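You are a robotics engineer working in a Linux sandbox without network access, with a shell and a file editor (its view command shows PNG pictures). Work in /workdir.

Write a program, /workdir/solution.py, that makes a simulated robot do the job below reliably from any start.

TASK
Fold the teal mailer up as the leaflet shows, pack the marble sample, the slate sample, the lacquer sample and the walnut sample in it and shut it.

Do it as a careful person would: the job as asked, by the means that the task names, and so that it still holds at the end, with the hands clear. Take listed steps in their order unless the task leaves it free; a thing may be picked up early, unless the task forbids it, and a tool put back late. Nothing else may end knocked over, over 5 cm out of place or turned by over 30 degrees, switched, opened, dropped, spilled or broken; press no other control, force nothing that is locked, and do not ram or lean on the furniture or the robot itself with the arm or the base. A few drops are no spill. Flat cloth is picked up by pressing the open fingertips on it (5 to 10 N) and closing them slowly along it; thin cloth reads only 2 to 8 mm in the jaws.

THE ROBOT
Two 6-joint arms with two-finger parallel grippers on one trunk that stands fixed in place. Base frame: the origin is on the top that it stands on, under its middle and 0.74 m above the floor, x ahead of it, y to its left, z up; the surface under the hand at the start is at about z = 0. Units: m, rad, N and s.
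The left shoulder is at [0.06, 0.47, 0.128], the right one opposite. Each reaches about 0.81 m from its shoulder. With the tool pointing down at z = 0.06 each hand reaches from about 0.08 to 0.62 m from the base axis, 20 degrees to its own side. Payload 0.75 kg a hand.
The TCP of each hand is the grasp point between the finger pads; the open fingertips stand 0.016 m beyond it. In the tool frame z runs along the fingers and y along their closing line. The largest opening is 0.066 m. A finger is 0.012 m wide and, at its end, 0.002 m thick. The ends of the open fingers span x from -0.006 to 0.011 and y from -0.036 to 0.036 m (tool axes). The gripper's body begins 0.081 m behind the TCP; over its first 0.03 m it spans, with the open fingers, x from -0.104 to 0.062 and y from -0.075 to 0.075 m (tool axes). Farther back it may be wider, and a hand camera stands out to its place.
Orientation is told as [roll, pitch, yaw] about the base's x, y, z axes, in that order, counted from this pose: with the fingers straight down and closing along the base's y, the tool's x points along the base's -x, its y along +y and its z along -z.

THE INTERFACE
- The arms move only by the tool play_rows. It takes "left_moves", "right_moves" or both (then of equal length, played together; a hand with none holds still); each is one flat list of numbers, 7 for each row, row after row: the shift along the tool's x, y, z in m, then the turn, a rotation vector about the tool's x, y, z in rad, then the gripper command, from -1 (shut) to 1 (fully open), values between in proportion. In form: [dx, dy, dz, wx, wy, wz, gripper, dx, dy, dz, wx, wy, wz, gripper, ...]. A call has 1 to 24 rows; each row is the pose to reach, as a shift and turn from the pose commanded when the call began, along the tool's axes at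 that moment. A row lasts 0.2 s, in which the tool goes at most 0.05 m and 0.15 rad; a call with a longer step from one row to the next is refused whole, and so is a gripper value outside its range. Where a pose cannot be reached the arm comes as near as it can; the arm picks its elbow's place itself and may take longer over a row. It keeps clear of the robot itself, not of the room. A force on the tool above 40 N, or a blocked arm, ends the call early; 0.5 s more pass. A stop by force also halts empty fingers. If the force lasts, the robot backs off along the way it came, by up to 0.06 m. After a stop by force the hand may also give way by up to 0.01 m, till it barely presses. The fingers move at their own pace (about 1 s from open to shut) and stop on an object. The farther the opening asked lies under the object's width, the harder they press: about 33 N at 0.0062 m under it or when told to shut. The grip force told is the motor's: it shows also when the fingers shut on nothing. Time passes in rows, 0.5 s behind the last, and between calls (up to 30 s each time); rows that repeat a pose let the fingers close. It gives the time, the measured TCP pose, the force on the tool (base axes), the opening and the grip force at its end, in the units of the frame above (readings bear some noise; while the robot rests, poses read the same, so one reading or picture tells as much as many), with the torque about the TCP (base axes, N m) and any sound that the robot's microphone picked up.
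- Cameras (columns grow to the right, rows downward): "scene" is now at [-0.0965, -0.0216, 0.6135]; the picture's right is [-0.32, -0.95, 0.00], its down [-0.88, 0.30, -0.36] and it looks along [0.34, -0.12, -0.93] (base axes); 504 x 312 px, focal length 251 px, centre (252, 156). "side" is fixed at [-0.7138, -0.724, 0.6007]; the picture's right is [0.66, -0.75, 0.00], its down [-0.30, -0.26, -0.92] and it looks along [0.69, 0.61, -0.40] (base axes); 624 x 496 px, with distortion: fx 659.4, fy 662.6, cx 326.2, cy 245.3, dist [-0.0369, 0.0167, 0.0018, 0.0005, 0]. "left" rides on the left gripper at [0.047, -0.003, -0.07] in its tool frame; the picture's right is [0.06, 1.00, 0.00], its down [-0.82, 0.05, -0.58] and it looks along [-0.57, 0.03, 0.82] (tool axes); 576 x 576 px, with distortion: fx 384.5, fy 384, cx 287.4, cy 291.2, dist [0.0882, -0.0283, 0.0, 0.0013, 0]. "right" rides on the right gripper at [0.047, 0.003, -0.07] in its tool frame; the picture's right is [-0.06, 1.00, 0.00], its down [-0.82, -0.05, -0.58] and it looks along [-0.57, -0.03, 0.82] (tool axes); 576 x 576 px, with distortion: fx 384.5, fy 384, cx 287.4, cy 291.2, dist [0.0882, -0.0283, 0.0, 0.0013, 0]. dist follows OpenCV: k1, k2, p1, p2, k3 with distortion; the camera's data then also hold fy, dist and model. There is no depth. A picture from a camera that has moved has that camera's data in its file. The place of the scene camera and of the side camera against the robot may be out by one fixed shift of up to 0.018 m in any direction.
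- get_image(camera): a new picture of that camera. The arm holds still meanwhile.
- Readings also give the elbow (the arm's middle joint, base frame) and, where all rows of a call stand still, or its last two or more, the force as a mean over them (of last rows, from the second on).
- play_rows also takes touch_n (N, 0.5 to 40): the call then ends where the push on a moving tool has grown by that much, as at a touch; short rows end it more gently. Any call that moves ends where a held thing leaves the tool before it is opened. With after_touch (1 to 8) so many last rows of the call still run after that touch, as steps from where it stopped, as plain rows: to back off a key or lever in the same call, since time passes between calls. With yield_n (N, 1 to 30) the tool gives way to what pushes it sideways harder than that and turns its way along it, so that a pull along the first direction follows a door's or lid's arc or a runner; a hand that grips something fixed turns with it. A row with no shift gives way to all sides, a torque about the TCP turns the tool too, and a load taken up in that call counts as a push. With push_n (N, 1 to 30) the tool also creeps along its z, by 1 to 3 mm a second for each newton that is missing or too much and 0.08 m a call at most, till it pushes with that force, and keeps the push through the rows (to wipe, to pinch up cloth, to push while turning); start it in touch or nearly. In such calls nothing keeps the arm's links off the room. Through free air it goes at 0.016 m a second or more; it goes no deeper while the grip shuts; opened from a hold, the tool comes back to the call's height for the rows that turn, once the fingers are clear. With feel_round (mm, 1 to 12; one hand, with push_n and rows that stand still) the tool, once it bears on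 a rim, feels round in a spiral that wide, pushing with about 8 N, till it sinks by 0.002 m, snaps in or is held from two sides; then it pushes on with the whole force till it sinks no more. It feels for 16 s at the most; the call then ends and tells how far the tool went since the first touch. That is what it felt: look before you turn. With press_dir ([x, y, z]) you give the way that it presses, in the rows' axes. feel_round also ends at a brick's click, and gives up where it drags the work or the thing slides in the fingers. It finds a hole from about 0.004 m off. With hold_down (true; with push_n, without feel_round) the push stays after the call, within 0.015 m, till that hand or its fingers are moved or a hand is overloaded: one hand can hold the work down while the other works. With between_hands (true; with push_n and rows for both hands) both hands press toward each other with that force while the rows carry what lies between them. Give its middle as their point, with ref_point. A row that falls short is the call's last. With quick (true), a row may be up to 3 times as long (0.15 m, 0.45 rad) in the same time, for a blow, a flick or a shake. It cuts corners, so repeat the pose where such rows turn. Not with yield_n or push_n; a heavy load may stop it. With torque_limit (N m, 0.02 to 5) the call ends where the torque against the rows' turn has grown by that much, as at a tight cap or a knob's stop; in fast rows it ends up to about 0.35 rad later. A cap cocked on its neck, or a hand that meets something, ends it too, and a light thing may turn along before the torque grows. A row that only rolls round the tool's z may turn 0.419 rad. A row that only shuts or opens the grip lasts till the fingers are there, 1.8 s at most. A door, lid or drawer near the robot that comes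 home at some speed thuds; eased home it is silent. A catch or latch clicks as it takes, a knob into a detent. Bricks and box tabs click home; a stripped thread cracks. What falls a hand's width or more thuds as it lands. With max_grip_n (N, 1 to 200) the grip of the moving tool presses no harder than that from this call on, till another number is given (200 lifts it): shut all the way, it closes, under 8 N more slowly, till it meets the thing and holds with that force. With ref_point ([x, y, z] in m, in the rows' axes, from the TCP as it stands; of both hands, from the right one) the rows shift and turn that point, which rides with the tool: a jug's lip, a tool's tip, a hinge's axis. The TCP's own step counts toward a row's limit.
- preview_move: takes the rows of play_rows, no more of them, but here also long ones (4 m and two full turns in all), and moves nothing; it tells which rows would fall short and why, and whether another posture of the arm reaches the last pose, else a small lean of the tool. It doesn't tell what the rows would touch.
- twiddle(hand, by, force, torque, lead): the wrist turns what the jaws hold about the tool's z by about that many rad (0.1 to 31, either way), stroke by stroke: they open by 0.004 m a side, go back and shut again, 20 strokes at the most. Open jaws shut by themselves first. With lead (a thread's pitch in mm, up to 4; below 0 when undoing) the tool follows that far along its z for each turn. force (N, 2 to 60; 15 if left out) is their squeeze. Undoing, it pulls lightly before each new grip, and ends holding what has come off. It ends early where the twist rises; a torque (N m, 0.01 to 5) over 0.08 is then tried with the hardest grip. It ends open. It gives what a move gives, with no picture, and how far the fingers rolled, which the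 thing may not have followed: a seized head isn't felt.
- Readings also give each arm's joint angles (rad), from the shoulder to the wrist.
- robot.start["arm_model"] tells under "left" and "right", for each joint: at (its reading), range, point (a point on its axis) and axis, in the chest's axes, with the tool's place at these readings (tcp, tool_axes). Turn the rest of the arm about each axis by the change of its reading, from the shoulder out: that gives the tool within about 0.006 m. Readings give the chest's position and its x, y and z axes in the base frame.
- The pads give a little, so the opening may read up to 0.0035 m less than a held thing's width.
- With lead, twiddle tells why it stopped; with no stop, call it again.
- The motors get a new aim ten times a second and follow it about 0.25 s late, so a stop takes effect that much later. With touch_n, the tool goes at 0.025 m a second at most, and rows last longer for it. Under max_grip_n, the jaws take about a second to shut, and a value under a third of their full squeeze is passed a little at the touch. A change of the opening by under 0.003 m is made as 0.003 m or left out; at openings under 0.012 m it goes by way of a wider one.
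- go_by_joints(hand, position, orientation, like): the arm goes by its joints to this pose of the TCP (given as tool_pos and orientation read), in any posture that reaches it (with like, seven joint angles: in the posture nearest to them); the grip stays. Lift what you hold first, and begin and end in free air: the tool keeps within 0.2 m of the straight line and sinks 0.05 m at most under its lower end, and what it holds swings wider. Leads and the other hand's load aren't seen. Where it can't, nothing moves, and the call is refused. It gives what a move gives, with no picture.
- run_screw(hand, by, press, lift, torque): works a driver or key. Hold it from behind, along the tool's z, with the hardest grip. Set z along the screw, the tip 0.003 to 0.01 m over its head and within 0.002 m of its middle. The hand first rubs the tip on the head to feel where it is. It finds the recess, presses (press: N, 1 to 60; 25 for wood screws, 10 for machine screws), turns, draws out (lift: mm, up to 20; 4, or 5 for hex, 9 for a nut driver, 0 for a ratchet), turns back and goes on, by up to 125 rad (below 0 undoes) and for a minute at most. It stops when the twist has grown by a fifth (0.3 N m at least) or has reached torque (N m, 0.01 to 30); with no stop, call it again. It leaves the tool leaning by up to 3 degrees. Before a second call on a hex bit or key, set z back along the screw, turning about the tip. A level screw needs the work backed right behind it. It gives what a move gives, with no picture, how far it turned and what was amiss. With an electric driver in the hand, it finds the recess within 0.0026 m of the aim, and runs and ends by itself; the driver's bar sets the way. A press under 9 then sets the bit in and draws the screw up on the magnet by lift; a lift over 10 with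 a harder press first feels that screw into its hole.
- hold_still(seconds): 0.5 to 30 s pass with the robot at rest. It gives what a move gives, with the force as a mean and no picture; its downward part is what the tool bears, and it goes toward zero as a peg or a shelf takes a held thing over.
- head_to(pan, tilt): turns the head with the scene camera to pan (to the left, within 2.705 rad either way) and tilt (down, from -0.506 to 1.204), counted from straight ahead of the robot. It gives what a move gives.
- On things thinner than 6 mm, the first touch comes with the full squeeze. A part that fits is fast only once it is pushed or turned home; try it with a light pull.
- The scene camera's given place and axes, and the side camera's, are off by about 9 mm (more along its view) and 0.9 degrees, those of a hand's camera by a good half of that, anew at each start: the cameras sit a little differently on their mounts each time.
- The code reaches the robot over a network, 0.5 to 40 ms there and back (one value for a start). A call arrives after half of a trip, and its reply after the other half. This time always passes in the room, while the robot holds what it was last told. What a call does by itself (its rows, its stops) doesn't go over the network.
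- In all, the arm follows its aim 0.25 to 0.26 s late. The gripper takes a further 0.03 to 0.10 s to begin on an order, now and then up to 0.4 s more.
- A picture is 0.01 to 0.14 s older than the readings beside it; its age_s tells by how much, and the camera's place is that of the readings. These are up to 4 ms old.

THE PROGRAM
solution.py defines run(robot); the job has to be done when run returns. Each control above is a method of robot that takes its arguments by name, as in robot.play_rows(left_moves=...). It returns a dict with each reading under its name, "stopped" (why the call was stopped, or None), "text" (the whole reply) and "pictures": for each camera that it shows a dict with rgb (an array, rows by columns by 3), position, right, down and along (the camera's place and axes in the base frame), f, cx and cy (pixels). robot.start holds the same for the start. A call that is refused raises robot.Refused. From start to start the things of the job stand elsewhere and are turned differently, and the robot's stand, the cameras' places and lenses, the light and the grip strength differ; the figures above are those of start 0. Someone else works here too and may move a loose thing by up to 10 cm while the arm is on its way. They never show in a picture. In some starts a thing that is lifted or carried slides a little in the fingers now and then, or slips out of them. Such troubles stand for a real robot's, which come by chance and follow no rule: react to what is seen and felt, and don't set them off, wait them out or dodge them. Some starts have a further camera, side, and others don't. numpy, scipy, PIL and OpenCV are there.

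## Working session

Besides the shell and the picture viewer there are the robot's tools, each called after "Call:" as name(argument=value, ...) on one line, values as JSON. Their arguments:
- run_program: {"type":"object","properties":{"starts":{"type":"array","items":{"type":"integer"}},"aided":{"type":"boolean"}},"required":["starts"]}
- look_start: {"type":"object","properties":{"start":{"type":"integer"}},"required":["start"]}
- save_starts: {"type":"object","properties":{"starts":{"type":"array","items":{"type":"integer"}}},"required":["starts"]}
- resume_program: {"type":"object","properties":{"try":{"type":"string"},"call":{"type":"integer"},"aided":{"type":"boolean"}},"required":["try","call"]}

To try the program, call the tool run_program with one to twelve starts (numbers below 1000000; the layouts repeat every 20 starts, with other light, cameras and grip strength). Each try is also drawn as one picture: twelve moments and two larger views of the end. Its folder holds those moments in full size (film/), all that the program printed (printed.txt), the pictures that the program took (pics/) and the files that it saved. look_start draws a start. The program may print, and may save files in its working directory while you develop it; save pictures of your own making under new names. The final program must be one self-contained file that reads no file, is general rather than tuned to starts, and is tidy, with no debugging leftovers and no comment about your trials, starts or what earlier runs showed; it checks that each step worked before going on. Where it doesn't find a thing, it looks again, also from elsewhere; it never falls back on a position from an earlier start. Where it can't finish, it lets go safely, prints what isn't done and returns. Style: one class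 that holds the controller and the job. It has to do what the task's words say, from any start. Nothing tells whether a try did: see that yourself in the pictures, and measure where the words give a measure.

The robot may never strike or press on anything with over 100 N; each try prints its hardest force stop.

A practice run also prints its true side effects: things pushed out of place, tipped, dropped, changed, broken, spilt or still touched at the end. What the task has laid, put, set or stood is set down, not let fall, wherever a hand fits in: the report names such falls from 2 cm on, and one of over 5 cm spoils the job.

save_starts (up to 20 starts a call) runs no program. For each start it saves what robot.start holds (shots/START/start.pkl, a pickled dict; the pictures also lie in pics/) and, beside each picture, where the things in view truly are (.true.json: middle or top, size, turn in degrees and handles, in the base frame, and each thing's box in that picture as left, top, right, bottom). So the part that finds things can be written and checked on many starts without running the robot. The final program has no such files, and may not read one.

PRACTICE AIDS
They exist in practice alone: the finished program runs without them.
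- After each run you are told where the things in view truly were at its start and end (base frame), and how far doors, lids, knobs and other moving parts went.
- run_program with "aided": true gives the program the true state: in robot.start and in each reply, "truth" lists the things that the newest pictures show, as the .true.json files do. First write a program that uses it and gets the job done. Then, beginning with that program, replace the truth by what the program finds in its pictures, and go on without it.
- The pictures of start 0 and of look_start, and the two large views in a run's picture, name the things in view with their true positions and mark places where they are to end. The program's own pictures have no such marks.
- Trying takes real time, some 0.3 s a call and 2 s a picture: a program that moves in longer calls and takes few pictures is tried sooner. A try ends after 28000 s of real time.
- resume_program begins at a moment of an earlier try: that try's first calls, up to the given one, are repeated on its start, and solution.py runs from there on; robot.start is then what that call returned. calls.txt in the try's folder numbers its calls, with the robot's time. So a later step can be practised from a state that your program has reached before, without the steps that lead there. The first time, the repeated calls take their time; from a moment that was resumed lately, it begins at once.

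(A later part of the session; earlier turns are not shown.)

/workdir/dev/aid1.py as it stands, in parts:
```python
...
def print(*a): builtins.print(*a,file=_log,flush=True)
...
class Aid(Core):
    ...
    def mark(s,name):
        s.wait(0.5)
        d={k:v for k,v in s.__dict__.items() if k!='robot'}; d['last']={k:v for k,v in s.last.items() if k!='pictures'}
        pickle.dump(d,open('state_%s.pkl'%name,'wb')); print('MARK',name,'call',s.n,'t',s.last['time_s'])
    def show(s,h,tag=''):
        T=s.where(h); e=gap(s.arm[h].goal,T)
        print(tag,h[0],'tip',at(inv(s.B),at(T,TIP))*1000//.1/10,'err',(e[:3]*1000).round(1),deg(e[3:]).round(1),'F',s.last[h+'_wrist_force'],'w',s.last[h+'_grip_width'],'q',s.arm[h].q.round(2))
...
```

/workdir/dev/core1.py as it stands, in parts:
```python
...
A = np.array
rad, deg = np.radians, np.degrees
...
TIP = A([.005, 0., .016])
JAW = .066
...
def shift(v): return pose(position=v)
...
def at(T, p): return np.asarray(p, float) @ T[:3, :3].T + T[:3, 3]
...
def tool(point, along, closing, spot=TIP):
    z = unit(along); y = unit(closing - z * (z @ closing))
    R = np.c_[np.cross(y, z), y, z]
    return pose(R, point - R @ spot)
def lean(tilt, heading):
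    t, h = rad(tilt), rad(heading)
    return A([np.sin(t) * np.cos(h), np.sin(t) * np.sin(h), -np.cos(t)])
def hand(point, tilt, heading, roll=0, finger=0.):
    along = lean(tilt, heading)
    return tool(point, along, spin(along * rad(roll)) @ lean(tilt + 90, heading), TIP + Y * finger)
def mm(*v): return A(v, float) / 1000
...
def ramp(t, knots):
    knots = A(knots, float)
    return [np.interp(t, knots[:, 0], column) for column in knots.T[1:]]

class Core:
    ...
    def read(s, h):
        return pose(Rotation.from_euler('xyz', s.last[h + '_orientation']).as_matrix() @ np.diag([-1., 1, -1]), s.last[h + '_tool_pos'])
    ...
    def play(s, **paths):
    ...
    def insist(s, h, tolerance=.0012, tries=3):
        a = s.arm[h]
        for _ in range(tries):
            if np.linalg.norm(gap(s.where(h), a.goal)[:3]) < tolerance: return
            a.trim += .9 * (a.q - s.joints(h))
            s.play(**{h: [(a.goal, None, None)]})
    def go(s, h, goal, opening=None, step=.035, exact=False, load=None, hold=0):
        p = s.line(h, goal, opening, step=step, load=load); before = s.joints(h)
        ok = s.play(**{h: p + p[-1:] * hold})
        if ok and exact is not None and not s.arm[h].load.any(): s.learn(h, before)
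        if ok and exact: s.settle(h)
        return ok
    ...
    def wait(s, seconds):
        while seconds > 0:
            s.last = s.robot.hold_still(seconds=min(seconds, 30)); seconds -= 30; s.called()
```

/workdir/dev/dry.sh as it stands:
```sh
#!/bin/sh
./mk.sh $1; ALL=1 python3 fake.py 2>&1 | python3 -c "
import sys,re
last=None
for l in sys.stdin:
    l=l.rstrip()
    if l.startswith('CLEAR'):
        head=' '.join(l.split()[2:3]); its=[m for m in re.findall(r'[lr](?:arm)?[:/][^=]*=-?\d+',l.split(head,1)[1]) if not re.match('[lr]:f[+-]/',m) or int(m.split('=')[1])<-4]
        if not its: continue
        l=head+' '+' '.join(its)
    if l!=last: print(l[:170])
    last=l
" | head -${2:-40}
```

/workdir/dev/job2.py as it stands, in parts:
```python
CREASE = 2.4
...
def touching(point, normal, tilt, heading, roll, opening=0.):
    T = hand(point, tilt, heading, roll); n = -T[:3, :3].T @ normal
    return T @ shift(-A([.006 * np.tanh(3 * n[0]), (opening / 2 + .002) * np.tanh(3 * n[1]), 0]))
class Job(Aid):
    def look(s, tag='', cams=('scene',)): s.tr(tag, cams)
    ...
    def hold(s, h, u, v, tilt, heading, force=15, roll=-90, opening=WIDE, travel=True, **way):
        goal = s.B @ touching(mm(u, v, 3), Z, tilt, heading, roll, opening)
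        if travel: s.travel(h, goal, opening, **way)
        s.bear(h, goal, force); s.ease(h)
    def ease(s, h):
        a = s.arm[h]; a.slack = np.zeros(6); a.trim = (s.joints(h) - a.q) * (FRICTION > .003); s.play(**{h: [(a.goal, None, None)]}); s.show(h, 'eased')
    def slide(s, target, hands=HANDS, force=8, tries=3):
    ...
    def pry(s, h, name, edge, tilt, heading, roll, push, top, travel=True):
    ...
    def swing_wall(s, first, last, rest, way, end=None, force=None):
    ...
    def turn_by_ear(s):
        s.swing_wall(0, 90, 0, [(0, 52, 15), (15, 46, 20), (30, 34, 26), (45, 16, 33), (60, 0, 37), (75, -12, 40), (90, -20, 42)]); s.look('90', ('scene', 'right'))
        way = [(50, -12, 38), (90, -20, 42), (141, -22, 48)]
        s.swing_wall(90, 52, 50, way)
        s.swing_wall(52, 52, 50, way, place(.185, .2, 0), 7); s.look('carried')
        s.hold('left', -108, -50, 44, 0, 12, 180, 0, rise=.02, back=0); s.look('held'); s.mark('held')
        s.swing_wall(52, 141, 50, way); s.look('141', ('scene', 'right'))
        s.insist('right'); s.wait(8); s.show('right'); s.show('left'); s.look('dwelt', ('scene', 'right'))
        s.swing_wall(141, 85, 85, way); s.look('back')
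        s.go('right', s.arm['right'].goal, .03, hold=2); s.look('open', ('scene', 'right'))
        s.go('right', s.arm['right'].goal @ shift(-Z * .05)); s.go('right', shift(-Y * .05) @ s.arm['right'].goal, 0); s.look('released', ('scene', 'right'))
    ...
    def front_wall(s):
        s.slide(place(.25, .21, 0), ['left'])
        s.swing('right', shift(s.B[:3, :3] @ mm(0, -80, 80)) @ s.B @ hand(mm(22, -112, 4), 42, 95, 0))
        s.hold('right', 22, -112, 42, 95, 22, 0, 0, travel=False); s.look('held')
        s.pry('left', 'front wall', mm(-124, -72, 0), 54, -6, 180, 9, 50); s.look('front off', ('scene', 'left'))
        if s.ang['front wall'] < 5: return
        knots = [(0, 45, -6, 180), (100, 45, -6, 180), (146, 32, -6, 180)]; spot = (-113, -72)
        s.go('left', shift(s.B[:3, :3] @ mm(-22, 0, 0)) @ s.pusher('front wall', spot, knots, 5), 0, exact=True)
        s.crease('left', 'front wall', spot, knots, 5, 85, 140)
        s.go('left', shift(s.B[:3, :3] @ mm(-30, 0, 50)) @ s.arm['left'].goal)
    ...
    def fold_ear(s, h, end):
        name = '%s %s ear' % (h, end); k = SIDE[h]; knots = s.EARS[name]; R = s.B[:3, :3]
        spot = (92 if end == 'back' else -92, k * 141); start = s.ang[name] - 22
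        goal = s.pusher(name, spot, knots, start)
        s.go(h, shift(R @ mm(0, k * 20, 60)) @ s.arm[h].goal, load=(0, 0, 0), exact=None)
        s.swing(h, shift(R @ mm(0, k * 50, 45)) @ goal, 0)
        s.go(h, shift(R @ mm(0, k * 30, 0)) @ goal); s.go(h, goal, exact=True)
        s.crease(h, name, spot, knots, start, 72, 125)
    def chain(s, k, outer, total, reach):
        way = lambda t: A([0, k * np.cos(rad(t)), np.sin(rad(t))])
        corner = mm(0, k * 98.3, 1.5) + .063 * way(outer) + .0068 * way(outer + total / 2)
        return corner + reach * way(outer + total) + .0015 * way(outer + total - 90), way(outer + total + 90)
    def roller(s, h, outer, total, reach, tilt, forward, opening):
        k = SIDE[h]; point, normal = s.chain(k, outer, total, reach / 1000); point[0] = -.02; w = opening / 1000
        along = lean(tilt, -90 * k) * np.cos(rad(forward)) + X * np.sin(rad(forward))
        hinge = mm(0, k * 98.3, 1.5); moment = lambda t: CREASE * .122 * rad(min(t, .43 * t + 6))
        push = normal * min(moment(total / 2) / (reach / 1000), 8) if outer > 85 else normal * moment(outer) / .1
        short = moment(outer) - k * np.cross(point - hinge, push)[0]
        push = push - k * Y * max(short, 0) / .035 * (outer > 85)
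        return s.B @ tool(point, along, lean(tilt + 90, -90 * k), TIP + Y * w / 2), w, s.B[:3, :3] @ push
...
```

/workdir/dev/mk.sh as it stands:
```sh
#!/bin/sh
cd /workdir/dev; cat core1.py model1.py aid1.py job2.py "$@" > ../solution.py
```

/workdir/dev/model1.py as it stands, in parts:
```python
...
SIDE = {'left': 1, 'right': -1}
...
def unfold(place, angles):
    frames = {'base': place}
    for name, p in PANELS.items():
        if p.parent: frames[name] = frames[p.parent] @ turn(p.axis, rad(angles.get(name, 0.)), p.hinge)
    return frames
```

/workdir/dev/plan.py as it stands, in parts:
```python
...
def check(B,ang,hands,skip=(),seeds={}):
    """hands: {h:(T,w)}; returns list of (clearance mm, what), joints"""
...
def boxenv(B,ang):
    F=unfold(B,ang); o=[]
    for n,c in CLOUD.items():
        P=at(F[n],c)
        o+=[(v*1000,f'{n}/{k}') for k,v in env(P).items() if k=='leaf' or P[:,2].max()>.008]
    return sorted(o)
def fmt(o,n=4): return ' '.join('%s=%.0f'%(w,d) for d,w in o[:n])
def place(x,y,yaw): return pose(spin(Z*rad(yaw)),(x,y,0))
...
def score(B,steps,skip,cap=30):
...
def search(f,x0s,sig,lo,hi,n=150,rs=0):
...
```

View /workdir/runs/033_start0/film.png

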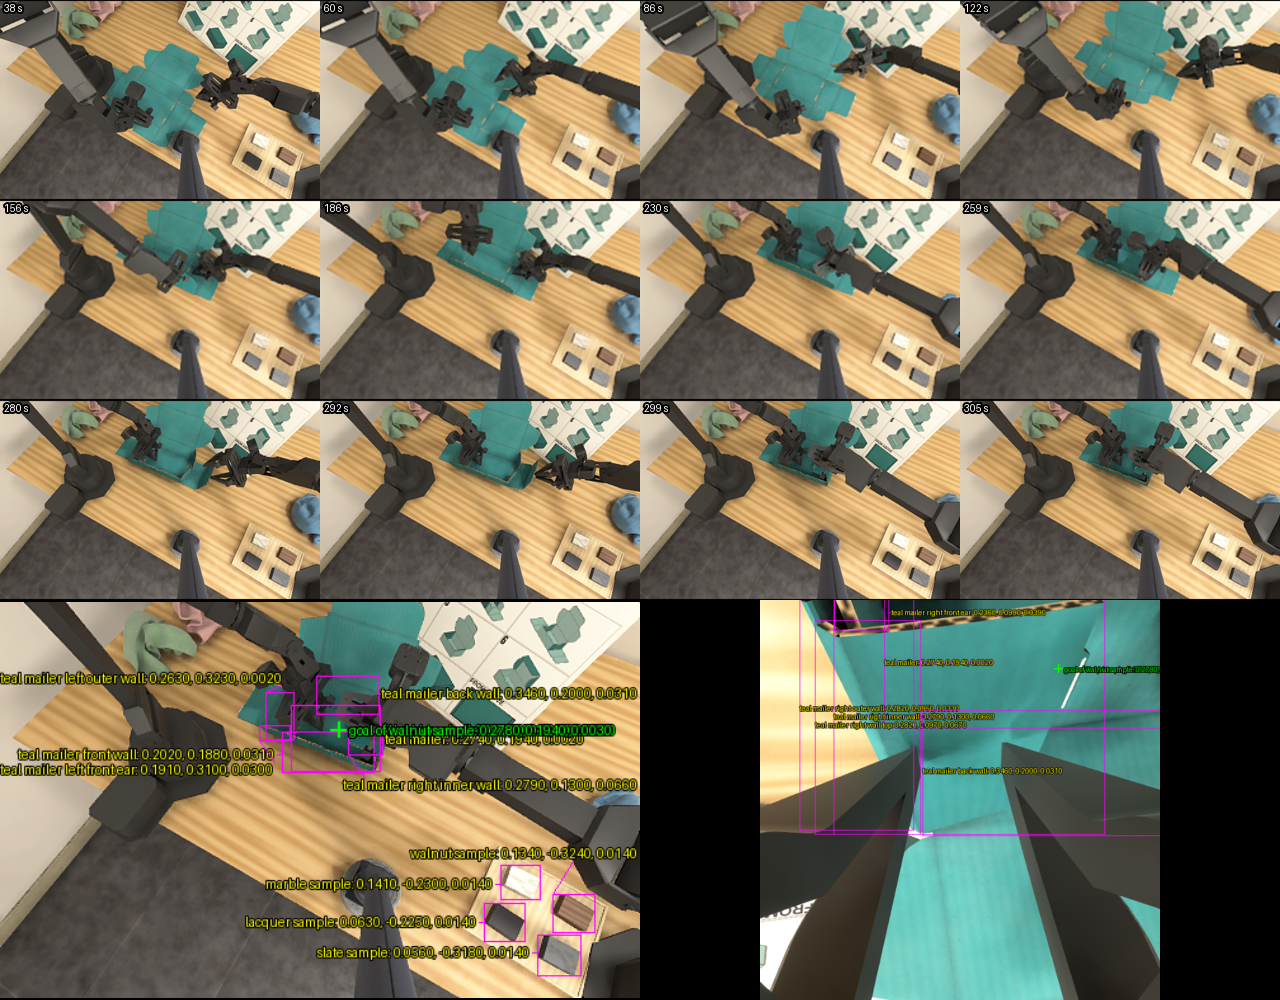

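```bash
cd /workdir/dev
cat > p11.py <<'E'
from plan import *
def ear_grip(B, wall, ear, slant):
    F = unfold(B, {'back wall': wall, 'right back ear': ear})['right back ear']
    return F @ tool(mm(104, -113, 1.5), A([-np.sin(rad(slant)), np.cos(rad(slant)), 0]), Z, TIP)
B=place(.18,.2,0)
for way in ([(50,-12,38),(90,-20,42),(141,-22,48),(160,-36,40)],[(50,-12,38),(90,-20,42),(141,-24,48),(160,-42,48)],[(50,-12,38),(90,-20,42),(141,-24,45),(160,-36,25)]):
  seeds={}; print(way)
  for t in (90,110,125,141,148,154,160):
    e,sl=ramp(t,way); ang={'back wall':t,'right back ear':e}
    o,Q=check(B,ang,{'right':(ear_grip(B,t,e,sl),.002)},skip=[('right','right back ear')],seeds=seeds); seeds=Q
    print(t,Q['right'].round(2),fmt(o,4))
E
python3 p11.py
```

```text
[(50, -12, 38), (90, -20, 42), (141, -22, 48), (160, -36, 40)]
90 [ 1.04  0.59  1.51  1.03  0.73 -1.58] r:f+/right lid wing=3 r:f-/right lid wing=8 r:f+/back wall=11 r:f-/back wall=11
110 [ 1.18  0.49  1.63  0.68  0.41 -1.43] r:f+/right lid wing=0 r:f-/right lid wing=8 r:f+/back wall=11 r:f-/back wall=11
125 [ 1.31  0.47  1.69 -0.13  0.24 -0.75] r:f+/right lid wing=-2 r:f-/right lid wing=8 r:f+/back wall=10 r:f-/back wall=10
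141 [ 1.43  0.5   1.74 -1.26  0.36  0.26] r:f+/right lid wing=-3 r:f-/right lid wing=7 r:d405/tuck flap=8 r:rail/right lid wing=9
148 [ 1.45  0.51  1.75 -1.36  0.36  0.23] r:f+/right lid wing=1 r/mast=8 r:f-/right lid wing=9 r:f+/back wall=11
154 [ 1.46  0.51  1.75 -1.4   0.38  0.16] r/mast=-5 r:f+/right lid wing=5 r:f-/right lid wing=11 r:f+/back wall=11
160 [ 1.47  0.53  1.75 -1.4   0.4   0.05] r/mast=-15 r:f+/right lid wing=9 r:f+/back wall=11 r:f-/back wall=11
[(50, -12, 38), (90, -20, 42), (141, -24, 48), (160, -42, 48)]
90 [ 1.04  0.59  1.51  1.03  0.73 -1.58] r:f+/right lid wing=3 r:f-/right lid wing=8 r:f+/back wall=11 r:f-/back wall=11
110 [ 1.18  0.5   1.62  0.68  0.43 -1.44] r:f+/right lid wing=0 r:f-/right lid wing=8 r:f+/back wall=11 r:f-/back wall=11
125 [ 1.3   0.47  1.68 -0.06  0.26 -0.84] r:f+/right lid wing=-2 r:f-/right lid wing=8 r:f+/back wall=10 r:f-/back wall=10
141 [ 1.43  0.5   1.72 -1.16  0.35  0.13] r:f+/right lid wing=-3 r:f-/right lid wing=8 r:d405/tuck flap=8 r:rail/right lid wing=10
148 [ 1.46  0.52  1.69 -1.14  0.43 -0.03] r:f+/right lid wing=-1 r:d405/tuck flap=7 r:f-/right lid wing=9 r:d405/lid=9
154 [ 1.49  0.55  1.66 -1.14  0.52 -0.15] r:f+/right lid wing=1 r/mast=5 r:d405/tuck flap=7 r:d405/lid=9
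160 [ 1.52  0.58  1.61 -1.13  0.61 -0.26] r/mast=-1 r:f+/right lid wing=3 r:d405/tuck flap=6 r:d405/lid=9
[(50, -12, 38), (90, -20, 42), (141, -24, 45), (160, -36, 25)]
90 [ 1.04  0.59  1.51  1.03  0.73 -1.58] r:f+/right lid wing=3 r:f-/right lid wing=8 r:f+/back wall=11 r:f-/back wall=11
110 [ 1.17  0.5   1.63  0.75  0.42 -1.51] r:f+/right lid wing=2 r:f-/right lid wing=8 r:f+/back wall=11 r:f-/back wall=11
125 [ 1.29  0.47  1.7   0.1   0.22 -1.  ] r:f+/right lid wing=1 r:f-/right lid wing=8 r:f+/back wall=11 r:f-/back wall=11
141 [ 1.41  0.49  1.75 -1.23  0.28  0.19] r:f+/right lid wing=0 r:f-/right lid wing=9 r:f+/back wall=11 r:f-/back wall=11
148 [ 1.39  0.48  1.8  -1.56  0.19  0.37] r/mast=3 r:f+/right lid wing=9 r:f+/back wall=11 r:f-/back wall=11
154 [ 1.36  0.48  1.82 -1.85  0.12  0.54] r/mast=-5 r:f+/back wall=11 r:f-/back wall=11 r:rail/right inner wall=14
160 [ 1.34  0.48  1.82 -2.19  0.05  0.75] r/mast=-6 r:f+/back wall=12 r:f-/back wall=12 r:rail/right inner wall=14
```

```bash
cd /workdir/dev; cat > p11.py <<'E'
from plan import *
def ear_grip(B, wall, ear, slant):
    F = unfold(B, {'back wall': wall, 'right back ear': ear})['right back ear']
    return F @ tool(mm(104, -113, 1.5), A([-np.sin(rad(slant)), np.cos(rad(slant)), 0]), Z, TIP)
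way=[(50,-12,38),(90,-20,42),(141,-24,48),(160,-39,45)]
for B in (place(.185,.2,0),place(.21,.21,0),place(.21,.21,-8)):
  seeds={}; print()
  for t in (52,70,90,125,141,150,160):
    e,sl=ramp(t,way); ang={'back wall':t,'right back ear':e}
    o,Q=check(B,ang,{'right':(ear_grip(B,t,e,sl),.002)},skip=[('right','right back ear'),('right','right lid wing'),('right','back wall')],seeds=seeds); seeds=Q
    print(t,Q['right'].round(2),fmt(o,3),fmt(boxenv(B,ang),1))
E
python3 p11.py
```

```text
52 [ 0.88  0.84  1.31  1.37  1.13 -1.34] r/leaf=-5 rarm/leaf=5 r:rail/table=10 tuck flap/leaf=59
70 [ 0.94  0.72  1.39  1.23  0.96 -1.49] r:d405/right lid wing=15 r:rail/right lid wing=16 r:body/right lid wing=19 left back ear/base1=112
90 [ 1.03  0.6   1.49  1.03  0.74 -1.58] r:rail/right lid wing=14 r:d405/right lid wing=15 r:body/right lid wing=18 left back ear/base1=111
125 [ 1.29  0.48  1.68 -0.04  0.26 -0.87] r:rail/right lid wing=11 r:d405/right lid wing=13 r:body/right lid wing=13 left lid wing/base1=66
141 [ 1.42  0.5   1.72 -1.15  0.34  0.11] r:d405/tuck flap=8 r:rail/right lid wing=10 r:d405/lid=10 left lid wing/base1=49
150 [ 1.45  0.52  1.71 -1.21  0.42  0.01] r/mast=11 r:d405/tuck flap=12 r:rail/right lid wing=13 left lid wing/base1=38
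160 [ 1.49  0.56  1.67 -1.23  0.52 -0.14] r/mast=-3 r:rail/right inner wall=14 r:d405/tuck flap=15 left lid wing/base1=25

52 [ 0.85  0.92  1.16  1.33  1.17 -1.26] r/leaf=-29 rarm/leaf=-18 r:rail/table=10 tuck flap/leaf=35
70 [ 0.91  0.79  1.25  1.18  1.01 -1.42] r/leaf=9 r:d405/right lid wing=15 r:rail/right lid wing=16 right back ear/leaf=96
90 [ 1.    0.67  1.37  0.98  0.79 -1.53] r:rail/right lid wing=14 r:d405/right lid wing=15 r:body/right lid wing=18 right back ear/leaf=95
125 [ 1.24  0.52  1.59  0.07  0.3  -1.01] r:rail/right lid wing=11 r:d405/right lid wing=13 r:body/right lid wing=13 left lid wing/base1=74
141 [ 1.37  0.54  1.65 -1.04  0.32 -0.03] r:d405/tuck flap=8 r:rail/right lid wing=10 r:d405/lid=10 left lid wing/base1=54
150 [ 1.4   0.56  1.64 -1.14  0.39 -0.1 ] r:d405/tuck flap=12 r:rail/right lid wing=13 r:d405/lid=13 left lid wing/base1=41
160 [ 1.44  0.59  1.61 -1.19  0.49 -0.23] r:rail/right inner wall=14 r:d405/tuck flap=15 r:f-/right outer wall=16 left lid wing/base1=26

52 [ 0.88  0.78  1.44  1.48  1.   -1.4 ] r/leaf=7 r:rail/table=10 r:d405/right lid wing=16 tuck flap/leaf=28
70 [ 0.94  0.67  1.49  1.31  0.83 -1.5 ] r:d405/right lid wing=15 r:rail/right lid wing=16 r:body/right lid wing=19 left inner wall/leaf=88
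90 [ 1.05  0.57  1.55  1.05  0.61 -1.5 ] r:rail/right lid wing=14 r:d405/right lid wing=15 r:body/right lid wing=18 left inner wall/leaf=88
125 [ 1.32  0.5   1.63 -0.4   0.31 -0.4 ] r:rail/right lid wing=11 r:d405/right lid wing=13 r:body/right lid wing=13 left lid wing/base1=84
141 [ 1.44  0.55  1.63 -1.1   0.48  0.16] r:d405/tuck flap=8 r:rail/right lid wing=10 r:d405/lid=10 left lid wing/base1=59
150 [ 1.47  0.58  1.6  -1.13  0.55  0.02] r:d405/tuck flap=12 r:rail/right lid wing=13 r:d405/lid=13 left lid wing/base1=45
160 [ 1.51  0.62  1.55 -1.13  0.66 -0.15] r/mast=-2 r:rail/right inner wall=14 r:d405/tuck flap=15 left lid wing/base1=26
```

```bash
cd /workdir/dev; cat > p11.py <<'E'
from plan import *
def ear_grip(B, wall, ear, slant):
    F = unfold(B, {'back wall': wall, 'right back ear': ear})['right back ear']
    return F @ tool(mm(104, -113, 1.5), A([-np.sin(rad(slant)), np.cos(rad(slant)), 0]), Z, TIP)
B=place(.195,.205,0)
for t,es,ss in((52,(-12,0,10,20),(30,38,44)),(158,(-34,-40,-46),(35,42,48))):
  for e in es:
   for sl in ss:
    ang={'back wall':t,'right back ear':e}
    o,Q=check(B,ang,{'right':(ear_grip(B,t,e,sl),.002)},skip=[('right','right back ear'),('right','back wall')])
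    print(t,e,sl,Q['right'].round(2),fmt(o,3))
E
python3 p11.py
```

```text
52 -12 30 [ 0.87  0.85  1.38  1.56  1.1  -1.5 ] r/leaf=-10 r:rail/table=0 rarm/leaf=2
52 -12 38 [ 0.87  0.87  1.26  1.36  1.13 -1.31] r/leaf=-13 rarm/leaf=-3 r:f+/right lid wing=6
52 -12 44 [ 0.88  0.89  1.15  1.22  1.19 -1.17] r/leaf=-15 rarm/leaf=-5 r:f+/right lid wing=-1
52 0 30 [ 0.91  0.73  1.52  1.58  0.88 -1.4 ] r:rail/table=12 r:f+/right lid wing=13 r:f-/right lid wing=13
52 0 38 [ 0.91  0.75  1.39  1.33  0.94 -1.16] r:f+/right lid wing=5 r:f-/right lid wing=5 r/leaf=14
52 0 44 [ 0.91  0.79  1.28  1.16  1.01 -1.01] r:f+/right lid wing=1 r:f-/right lid wing=1 r:rail/right lid wing=10
52 10 30 [ 0.96  0.65  1.6   1.55  0.7  -1.26] r:f+/right lid wing=14 r:f-/right lid wing=14 r:d405/right lid wing=22
52 10 38 [ 0.95  0.68  1.46  1.25  0.78 -0.98] r:f-/right lid wing=6 r:f+/right lid wing=7 r:d405/right lid wing=16
52 10 44 [ 0.95  0.72  1.34  1.07  0.88 -0.81] r:f-/right lid wing=-1 r:f+/right lid wing=5 r:rail/right lid wing=10
52 20 30 [ 1.02  0.59  1.62  1.42  0.51 -1.02] r:f+/right lid wing=15 r:f-/right lid wing=15 r:d405/right lid wing=24
52 20 38 [ 1.01  0.62  1.49  1.09  0.65 -0.7 ] r:f-/right lid wing=7 r:f+/right lid wing=10 r:d405/right lid wing=17
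52 20 44 [ 1.    0.67  1.37  0.92  0.78 -0.54] r:f-/right lid wing=0 r:f+/right lid wing=8 r:rail/right lid wing=12
158 -34 35 [ 1.39  0.52  1.76 -1.53  0.23  0.16] r/mast=-1 r:f+/right lid wing=14 r:rail/right inner wall=14
158 -34 42 [ 1.44  0.54  1.71 -1.4   0.4   0.07] r/mast=3 r:f+/right lid wing=7 r:f-/right lid wing=12
158 -34 48 [ 1.49  0.58  1.66 -1.33  0.54  0.03] r:f+/right lid wing=-0 r:d405/tuck flap=7 r:d405/lid=9
158 -40 35 [ 1.38  0.52  1.69 -0.92  0.26 -0.5 ] r/mast=4 r:f+/right lid wing=15 r:f-/right lid wing=16
158 -40 42 [ 1.43  0.55  1.65 -1.07  0.42 -0.33] r/mast=6 r:f+/right lid wing=9 r:f-/right lid wing=13
158 -40 48 [ 1.48  0.58  1.6  -1.12  0.56 -0.26] r:f+/right lid wing=2 r:d405/tuck flap=6 r:d405/lid=9
158 -46 35 [ 1.37  0.53  1.61 -0.57  0.37 -0.92] r/mast=9 r:f+/right lid wing=17 r:f-/right lid wing=17
158 -46 42 [ 1.43  0.56  1.58 -0.81  0.49 -0.66] r/mast=9 r:f+/right lid wing=11 r:f-/right lid wing=14
158 -46 48 [ 1.47  0.59  1.53 -0.93  0.61 -0.53] r:f+/right lid wing=5 r:d405/tuck flap=6 r:d405/lid=8
```

```bash
cd /workdir/dev; python3 - <<'E'
s=open('job2.py').read()
s=s.replace("""        way = [(50, -12, 38), (90, -20, 42), (141, -22, 48)]
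        s.swing_wall(90, 52, 50, way)
        s.swing_wall(52, 52, 50, way, place(.185, .2, 0), 7); s.look('carried')""","""        way = [(50, 3, 35), (90, -20, 42), (141, -26, 46), (158, -41, 42)]
        s.swing_wall(90, 52, 50, way)
        s.swing_wall(52, 52, 50, way, place(.205, .205, 0), 7); s.look('carried')""")
s=s.replace("""        s.insist('right'); s.wait(8); s.show('right'); s.show('left'); s.look('dwelt', ('scene', 'right'))
        s.swing_wall(141, 85, 85, way); s.look('back')""","""        s.go('left', shift(Z * .012) @ s.arm['left'].goal, load=(0, 0, 0), exact=None); s.go('left', shift(s.B[:3, :3] @ mm(-75, 25, 0)) @ s.arm['left'].goal); s.look('retreated')
        s.swing_wall(141, 157, 50, way); s.look('157', ('scene', 'right'))
        s.insist('right'); s.wait(8); s.show('right'); s.show('left'); s.look('dwelt', ('scene', 'right'))
        s.swing_wall(157, 95, 95, [(90, -20, 42), (157, -41, 42)]); s.look('back')""")
s=s.replace("""        s.slide(place(.25, .21, 0), ['left'])
""","""        s.hold('left', -108, -50, 44, 0, 12, 180, 0, travel=False); s.slide(place(.25, .21, 0), ['left'])
""")
s=s.replace("(146, 32, -6, 180)]","(146, 32, -6, 180), (160, 28, -6, 180)]").replace("knots, 5, 85, 140)","knots, 5, 93, 156)")
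s=s.replace("start, 72, 125)","start, 66, 118)")
a=s.index("    def chain(")
s=s[:a]+'''    def roller(s, h, outer, total, reach, tilt, forward):
        k = SIDE[h]; way = lambda t: A([0, k * np.cos(rad(t)), np.sin(rad(t))]); hinge = mm(0, k * 98.3, 1.5)
        top = np.interp(total, [25, 50, 155, 180], [0, 8, 26, 65]); normal = way(outer + total + 90)
        point = hinge + .063 * way(outer) + .0068 * way(outer + top) + reach / 1000 * way(outer + total) - .0015 * normal - .02 * X
        closing = lean(tilt + 90, -90 * k); face = way(outer - 90)
        opening = min(JAW, (point[2] - .012) / max(closing[2], .01))
        if outer > 80: opening = min(opening, ((point - hinge) @ face - .002) / (closing @ face))
        along = lean(tilt, -90 * k) * np.cos(rad(forward)) + X * np.sin(rad(forward))
        moment = lambda t: CREASE * .122 * rad(min(t, .43 * t + 6))
        push = normal * moment(total - top) / 3 / (reach / 1000)
        if outer > 80: push = push - k * Y * max(moment(outer) - k * np.cross(point - hinge, push)[0], 0) / .045 * np.interp(total, [130, 170], [1, .5])
        return s.B @ tool(point, along, closing, TIP + Y * opening / 2), opening, s.B[:3, :3] @ push
    def side_wall(s, h):
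        k = SIDE[h]; R = s.B[:3, :3]
        way = A([(0, 25, 46, 36, 0), (0, 48, 46, 42, 0), (20, 60, 44, 45, 0), (51, 70, 42, 45, 8), (80, 78, 40, 40, 14), (90, 92, 40, 28, 20),
                 (90, 125, 40, 12, 24), (90, 160, 38, 4, 25), (90, 180, 38, 2, 25)], float)
        first, opening, _ = s.roller(h, *way[0])
        s.go(h, shift(R @ mm(0, k * 28, 0)) @ first, opening, exact=True); s.go(h, first, step=.008); s.look('under', ('scene', h))
        for a, b in zip(way, way[1:]):
            s.play(**{h: [s.roller(h, *(a + (b - a) * t)) for t in np.linspace(0, 1, 7)[1:]]}); s.show(h, str(b)); s.look('', ('scene', h))
        s.go(h, s.arm[h].goal, 0, hold=4, load=(0, 0, 0)); s.show(h, 'pinched'); s.look('pinched', ('scene', h))
'''
open('job2.py','w').write(s)
E
cat > exp34.py <<'E'
def run(robot):
    s=Job(robot,('032_start0','gripped')); s.look('start')
    s.turn_by_ear(); s.mark('raised')
    if s.ang['back wall']<80: return
    s.front_wall(); s.mark('front')
    if s.ang['front wall']<80: return
    s.hold('left',-12,45,16,-90,14,90,0)
    s.go('right',shift(mm(0,-30,50))@s.arm['right'].goal,load=(0,0,0))
    s.slide(place(.275,.215,0),['left']); s.ease('left')
    s.fold_ear('right','back'); s.fold_ear('right','front'); s.mark('ears')
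    if min(s.ang['right back ear'],s.ang['right front ear'])<50: return
    s.pry('right','right inner wall',mm(-25,-226,0),49,90,0,5,64); s.look('side off',('scene','right'))
    s.slide(place(.27,.19,0),['left']); s.ease('left'); s.mark('pried')
    s.side_wall('right'); s.mark('pinched')
    s.go('right',s.arm['right'].goal,.03,hold=2); s.look('let go',('scene','right'))
FAKE={'start':{'B':(.08,.2,0),'right back ear':52},'90':{'back wall':90,'right back ear':-20},'carried':{'B':(.205,.205,0),'back wall':52,'right back ear':3},'141':{'back wall':141,'right back ear':-26},'157':{'back wall':157,'right back ear':-41},'back':{'back wall':93,'right back ear':-20},
'slid':[{'B':(.25,.21,0)},{'B':(.275,.215,0)},{'B':(.27,.19,0)}],'front off':{'front wall':14},'rest front wall':{'front wall':93,'right front ear':-15,'left front ear':-15},'rest right back ear':{'right back ear':66},'rest right front ear':{'right front ear':66},'side off':{'right wall top':0,'right inner wall':25}}
E
grep MARK ../runs/032_start0/log.txt; ./dry.sh exp34.py 60
```

```text
MARK gripped call 58 t 63.8
MARK held call 77 t 94.6
MARK raised call 96 t 118.2
MARK front call 146 t 174.7
swing_wall<turn_by_ear:326 r:f+/right back ear=-5 r:f-/right back ear=-5
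swing_wall<turn_by_ear:328 r:f-/right lid wing=-10 r:f-/right back ear=-7 r:f+/right back ear=-6 r:rail/right lid wing=5
swing_wall<turn_by_ear:329 l:d405/lid=-27 l:d405/tuck flap=-22 l:f-/back wall=-11 l:f-/lid=-11
swing<travel<hold<turn_by_ear:330 l/mast=4
MARK held call 70 t 91.6
swing_wall<turn_by_ear:331 r:rail/right lid wing=-0 r/leaf=2
go<turn_by_ear:332 l:rail/tuck flap=5
swing_wall<turn_by_ear:333 r:f+/right lid wing=-8 r:f-/right back ear=-5
swing_wall<turn_by_ear:335 r:f+/right back ear=-7 r:f-/right back ear=-6
MARK raised call 80 t 114.5
go<bear<hold<front_wall:358 r:rail/right lid wing=3
go<bear<hold<front_wall:358 r:rail/right lid wing=2 r/leaf=4
go<bear<hold<front_wall:358 r:rail/right lid wing=3 r/leaf=4
ease<hold<front_wall:358 r:rail/right lid wing=3 r/leaf=4
MARK front call 110 t 162.29999999999995
swing<travel<hold:269 l:d405/tuck flap=-28
swing<travel<hold:269 l:d405/tuck flap=-24 l:rail/tuck flap=-11 l:rail/lid=-4 l:rail/left lid wing=1
go<bear<hold:270 l:rail/lid=-12 l:rail/left lid wing=-11 l:rail/tuck flap=1
go<bear<hold:270 l:rail/lid=-8 l:rail/left lid wing=-8
ease<hold:270 l:rail/lid=-8 l:rail/left lid wing=-8
slide:285 l:rail/lid=-13 l:rail/left lid wing=-12 l:body/tuck flap=-5 l:body/lid=-3
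slide:287 l:rail/lid=-13 l:rail/left lid wing=-9
ease:272 l:rail/lid=-13 l:rail/left lid wing=-9
go<fold_ear:373 r:f+/right back ear=-6 r:f-/right back ear=-5
crease<fold_ear:374 r:f+/right back ear=-6 r:f-/right back ear=-6
crease<fold_ear:374 r:rail/right front ear=3 r:rail/front wall=4
crease<fold_ear:374 r:rail/right lid wing=-7
crease<fold_ear:374 r:rail/right lid wing=-1 r:rail/lid=5
crease<fold_ear:374 r:rail/right lid wing=-1
MARK ears call 142 t 231.69999999999993
slide:285 l:rail/lid=-10 l:rail/left lid wing=1
slide:287 l:rail/lid=-12 l:rail/left lid wing=-4
ease:272 l:rail/lid=-12 l:rail/left lid wing=-4
MARK pried call 155 t 251.9999999999999
side_wall:394 r:f-/right front ear=-5 r:d405/tuck flap=4
side_wall:394 r:f-/right front ear=-6 r:d405/tuck flap=1
side_wall:394 r:f-/right front ear=-7 r:d405/tuck flap=1 r:d405/lid=4
go<side_wall:395 r:f-/right front ear=-8 r:d405/tuck flap=1
MARK pinched call 167 t 269.99999999999983
go:146 r:d405/tuck flap=1 r:d405/lid=4
 time 271.09999999999985
```

```bash
cd /workdir/dev; cat p6.py
```

```text
from plan import *
import sys,itertools
B=place(.285,.2,-5)
side=sys.argv[1]; k=SIDE[side]
for wall,d in(('back',1),('front',-1)):
    name='%s %s ear'%(side,wall)
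    def steps(x):
        out=[]
        for e in(-25,30,85,138):
            t=(e+25)/163; ang={'back wall':86,'front wall':86,name:e}
            if wall=='front': ang[side+' back ear']=80
            p=on(name,ang,d*(61.5+x[6]),k*(95+47),-4)/1000
            out.append((e,dict(ang,**{name:max(e,0)}),{side:(hand(p,*(x[:3]*(1-t)+x[3:6]*t)),0)}))
        return out
    f=lambda x:score(B,steps(x),[(side,name)])
    x0=[[t,-k*h,r,t,-k*h,r,28] for t in(25,45) for h in(50,90) for r in(0,-90,180,90)]
    for r in search(f,x0,A([8,15,20,8,15,20,4]),[0,-180,-270,0,-180,-270,20],[75,180,270,75,180,270,38],n=110): print(name,r,flush=True)
```

```bash
cd /workdir/dev; cat > p12.py <<'E'
from plan import *
import sys
exec(open('job2.py').read().split('class Job')[0])
side=sys.argv[1]; k=SIDE[side]
B=place(.27,.205,0) if side=='right' else place(.26,.09,0)
for wall,d in(('back',1),('front',-1)):
    name='%s %s ear'%(side,wall)
    def steps(x):
        out=[]
        for e in(-35,20,75,122):
            t=(e+35)/157; ang={'back wall':93,'front wall':93,name:e,side+' front ear':-15,name:e}
            if wall=='front': ang[side+' back ear']=68
            F=unfold(np.eye(4),ang)[name]
            T=touching(at(F,mm(d*(61.5+x[6]),k*141,0)),-F[:3,2],*(x[:3]*(1-t)+x[3:6]*t))
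            out.append((e,dict(ang,**{name:max(e,-15)}),{side:(T,0)}))
        return out
    f=lambda x:score(B,steps(x),[(side,name)])
    x0=[[t,-k*h,r,t,-k*h,r,30] for t in(25,45) for h in(50,90) for r in(0,-90,180,90)]
    for r in search(f,x0,A([8,15,20,8,15,20,3]),[0,-180,-270,0,-180,-270,24],[75,180,270,75,180,270,34],n=130): print(name,r,flush=True)
E
python3 p12.py right > /tmp/r.txt & python3 p12.py left; wait; cat /tmp/r.txt
```

```text
left back ear (np.float64(1.0), [54.0, -87.0, -14.0, 46.0, -68.0, 19.0, 34.0], 6, 'l:cube/left lid wing@122')
left back ear (np.float64(1.14), [47.0, -77.0, 91.0, 44.0, -69.0, 81.0, 34.0], 7, 'l:fold@75')
left front ear (np.float64(0.38), [1.0, -51.0, 13.0, 17.0, -75.0, 20.0, 34.0], 15, 'l:f+/left back ear@75')
left front ear (np.float64(0.47), [16.0, -8.0, -44.0, 18.0, -34.0, -32.0, 34.0], 11, 'l:f-/front wall@122')
right back ear (np.float64(1.46), [49.0, 48.0, 2.0, 42.0, 46.0, -10.0, 33.0], 6, 'r:rail/right lid wing@-35')
right back ear (np.float64(1.09), [47.0, 48.0, 123.0, 34.0, 48.0, 146.0, 33.0], 5, 'r:rail/right lid wing@-35')
right front ear (np.float64(0.37), [4.0, 108.0, 217.0, 17.0, 66.0, 148.0, 34.0], 14, 'r:f+/right back ear@75')
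right front ear (np.float64(0.39), [3.0, 80.0, 198.0, 21.0, 76.0, 157.0, 34.0], 14, 'r:f+/right back ear@75')
```

```bash
cd /workdir/dev; python3 - <<'E'
s=open('job2.py').read()
s=s.replace("""        s.swing_wall(157, 95, 95, [(90, -20, 42), (157, -41, 42)]); s.look('back')""","""        s.swing_wall(157, 92, 95, [(90, -15, 40), (157, -41, 42)]); s.look('back')
        s.play(right=[(s.ear_grip(s.B, 91, e, 38), None, (0, 0, 0)) for e in (-10, 0, 10, 20, 30, 38, 38, 38, 30, 20, 14)]); s.look('ear')""")
s=s.replace("hand(mm(22, -112, 4), 42, 95, 0)","hand(mm(5, -112, 4), 42, 85, 0)").replace("s.hold('right', 22, -112, 42, 95,","s.hold('right', 5, -112, 42, 85,")
open('job2.py','w').write(s)
s=open('exp34.py').read()
s=s.replace("    if s.ang['front wall']<80: return\n","    return\n").replace("'back':","'ear':{'right back ear':14},'back':")
open('exp34.py','w').write(s)
E
./dry.sh exp34.py 60 | tail -n +6
```

```text
swing_wall<turn_by_ear:331 r:rail/right lid wing=-0 r/leaf=2
go<turn_by_ear:332 l:rail/tuck flap=5
swing_wall<turn_by_ear:333 r:f+/right lid wing=-8 r:f-/right back ear=-5
swing_wall<turn_by_ear:335 r:f+/right back ear=-6 r:f-/right back ear=-5
MARK raised call 81 t 118.4
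crease<front_wall:364 r:rail/hand=2
crease<front_wall:364 l:body/hand=5 r:rail/hand=5
MARK front call 111 t 166.79999999999993
 time 166.79999999999993
```

Call:
resume_program(try="032_start0", call=58, aided=true)

```text
start 0: the program ran to its end; ended at 165 s after 86 calls; force stops 0; side effects: mailer right side is still touched; picture: runs/034_start0/film.png
truly, at the start (base frame, m): teal mailer middle [0.125, 0.146, 0.002], turned -92.0 degrees; marble sample middle [0.141, -0.23, 0.014], turned 179.0 degrees; teal mailer inside top [0.129, 0.146, 0.003], turned -92.0 degrees; slate sample middle [0.056, -0.318, 0.014], turned 179.0 degrees; lacquer sample middle [0.063, -0.225, 0.014], turned 173.0 degrees; walnut sample middle [0.134, -0.324, 0.014], turned 173.0 degrees; fingertip towel middle [0.454, 0.679, 0.019], its own corners [[0.475, 0.755, 0.003], [0.546, 0.674, 0.003], [0.334, 0.617, 0.003], [0.465, 0.736, 0.029]], 33% lying open; teal mailer left lid wing middle [0.315, 0.249, 0.002], turned to 0.0 degrees (shut 90.0, open 0.0); blue pyjama top middle [0.324, -0.4, 0.029], its own corners (two of the hem, then the upper outer ends) [[0.372, -0.42, 0.002], [0.306, -0.414, 0.001], [0.238, -0.42, 0.001], [0.389, -0.362, 0.001]], the middle of its top edge [0.269, -0.385, 0.022], 20% lying open; fingertip towel middle [0.28, 0.71, 0.023], its own corners [[0.336, 0.695, 0.003], [0.292, 0.608, 0.003], [0.227, 0.621, 0.003], [0.358, 0.745, 0.003]], 27% lying open; teal mailer left back ear middle [0.222, 0.265, 0.002], turned to 0.0 degrees (shut 90.0, open 0.0); teal mailer left inner wall middle [0.133, 0.345, 0.002], turned to 0.0 degrees (shut 90.0, open 0.0); teal mailer left wall top middle [0.132, 0.311, 0.002], turned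 to 0.0 degrees (shut 90.0, open 0.0); sample board middle [0.098, -0.274, 0.005], turned 176.0 degrees; teal mailer left outer wall middle [0.13, 0.276, 0.002], turned to 0.0 degrees (shut 90.0, open 0.0); teal mailer tuck flap middle [0.397, 0.135, 0.002], turned to -0.0 degrees (shut 90.0, open 0.0)
truly, at the end (base frame, m): teal mailer middle [0.264, 0.235, 0.002], turned -119.0 degrees; marble sample middle [0.141, -0.23, 0.014], turned 179.0 degrees; teal mailer inside top [0.268, 0.233, 0.003], turned -119.0 degrees; slate sample middle [0.056, -0.318, 0.014], turned 179.0 degrees; lacquer sample middle [0.063, -0.225, 0.014], turned 173.0 degrees; walnut sample middle [0.134, -0.324, 0.014], turned 173.0 degrees; teal mailer right outer wall middle [0.201, 0.121, 0.002], turned to -0.0 degrees (shut 90.0, open 0.0); teal mailer right wall top middle [0.184, 0.091, 0.002], turned to 1.2 degrees (shut 90.0, open 0.0); teal mailer right back ear middle [0.264, 0.095, 0.031], turned to -10.5 degrees (shut 90.0, open 0.0); teal mailer right inner wall middle [0.167, 0.061, 0.003], turned to 1.0 degrees (shut 90.0, open 0.0); teal mailer right front ear middle [0.124, 0.173, 0.002], turned to 1.3 degrees (shut 90.0, open 0.0); teal mailer front wall middle [0.184, 0.28, 0.002], turned to 0.0 degrees (shut 90.0, open 0.0); teal mailer right lid wing middle [0.269, 0.105, 0.125], turned to 0.9 degrees (shut 90.0, open 0.0); teal mailer back wall middle [0.32, 0.204, 0.033], turned to 86.7 degrees (shut 90.0, open 0.0); teal mailer lid middle [0.323, 0.202, 0.124], turned to 1.1 degrees (shut 90.0, open 0.0); teal mailer left front ear middle [0.244, 0.386, 0.002], turned to 0.2 degrees (shut 90.0, open 0.0)
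truly, parts that move: teal mailer left lid wing turns from 90 (shut) to 0 (open) degrees: 0 at the start, 0 to 0 on the way, 0 at the end; teal mailer left back ear turns from 90 (shut) to 0 (open) degrees: 0 at the start, 0 to 0.3 on the way, 0.3 at the end; teal mailer left inner wall turns from 90 (shut) to 0 (open) degrees: 0 at the start, 0 to 0 on the way, 0 at the end; teal mailer left wall top turns from 90 (shut) to 0 (open) degrees: 0 at the start, 0 to 0 on the way, -0 at the end; teal mailer left outer wall turns from 90 (shut) to 0 (open) degrees: 0 at the start, 0 to 0.8 on the way, 0 at the end; teal mailer tuck flap turns from 90 (shut) to 0 (open) degrees: -0 at the start, -0 to -0 on the way, -0 at the end; teal mailer front wall turns from 90 (shut) to 0 (open) degrees: 0.4 at the start, -0 to 0.4 on the way, 0 at the end; teal mailer right back ear turns from 90 (shut) to 0 (open) degrees: 0.8 at the start, -43.6 to 52.9 on the way, -10.5 at the end
```

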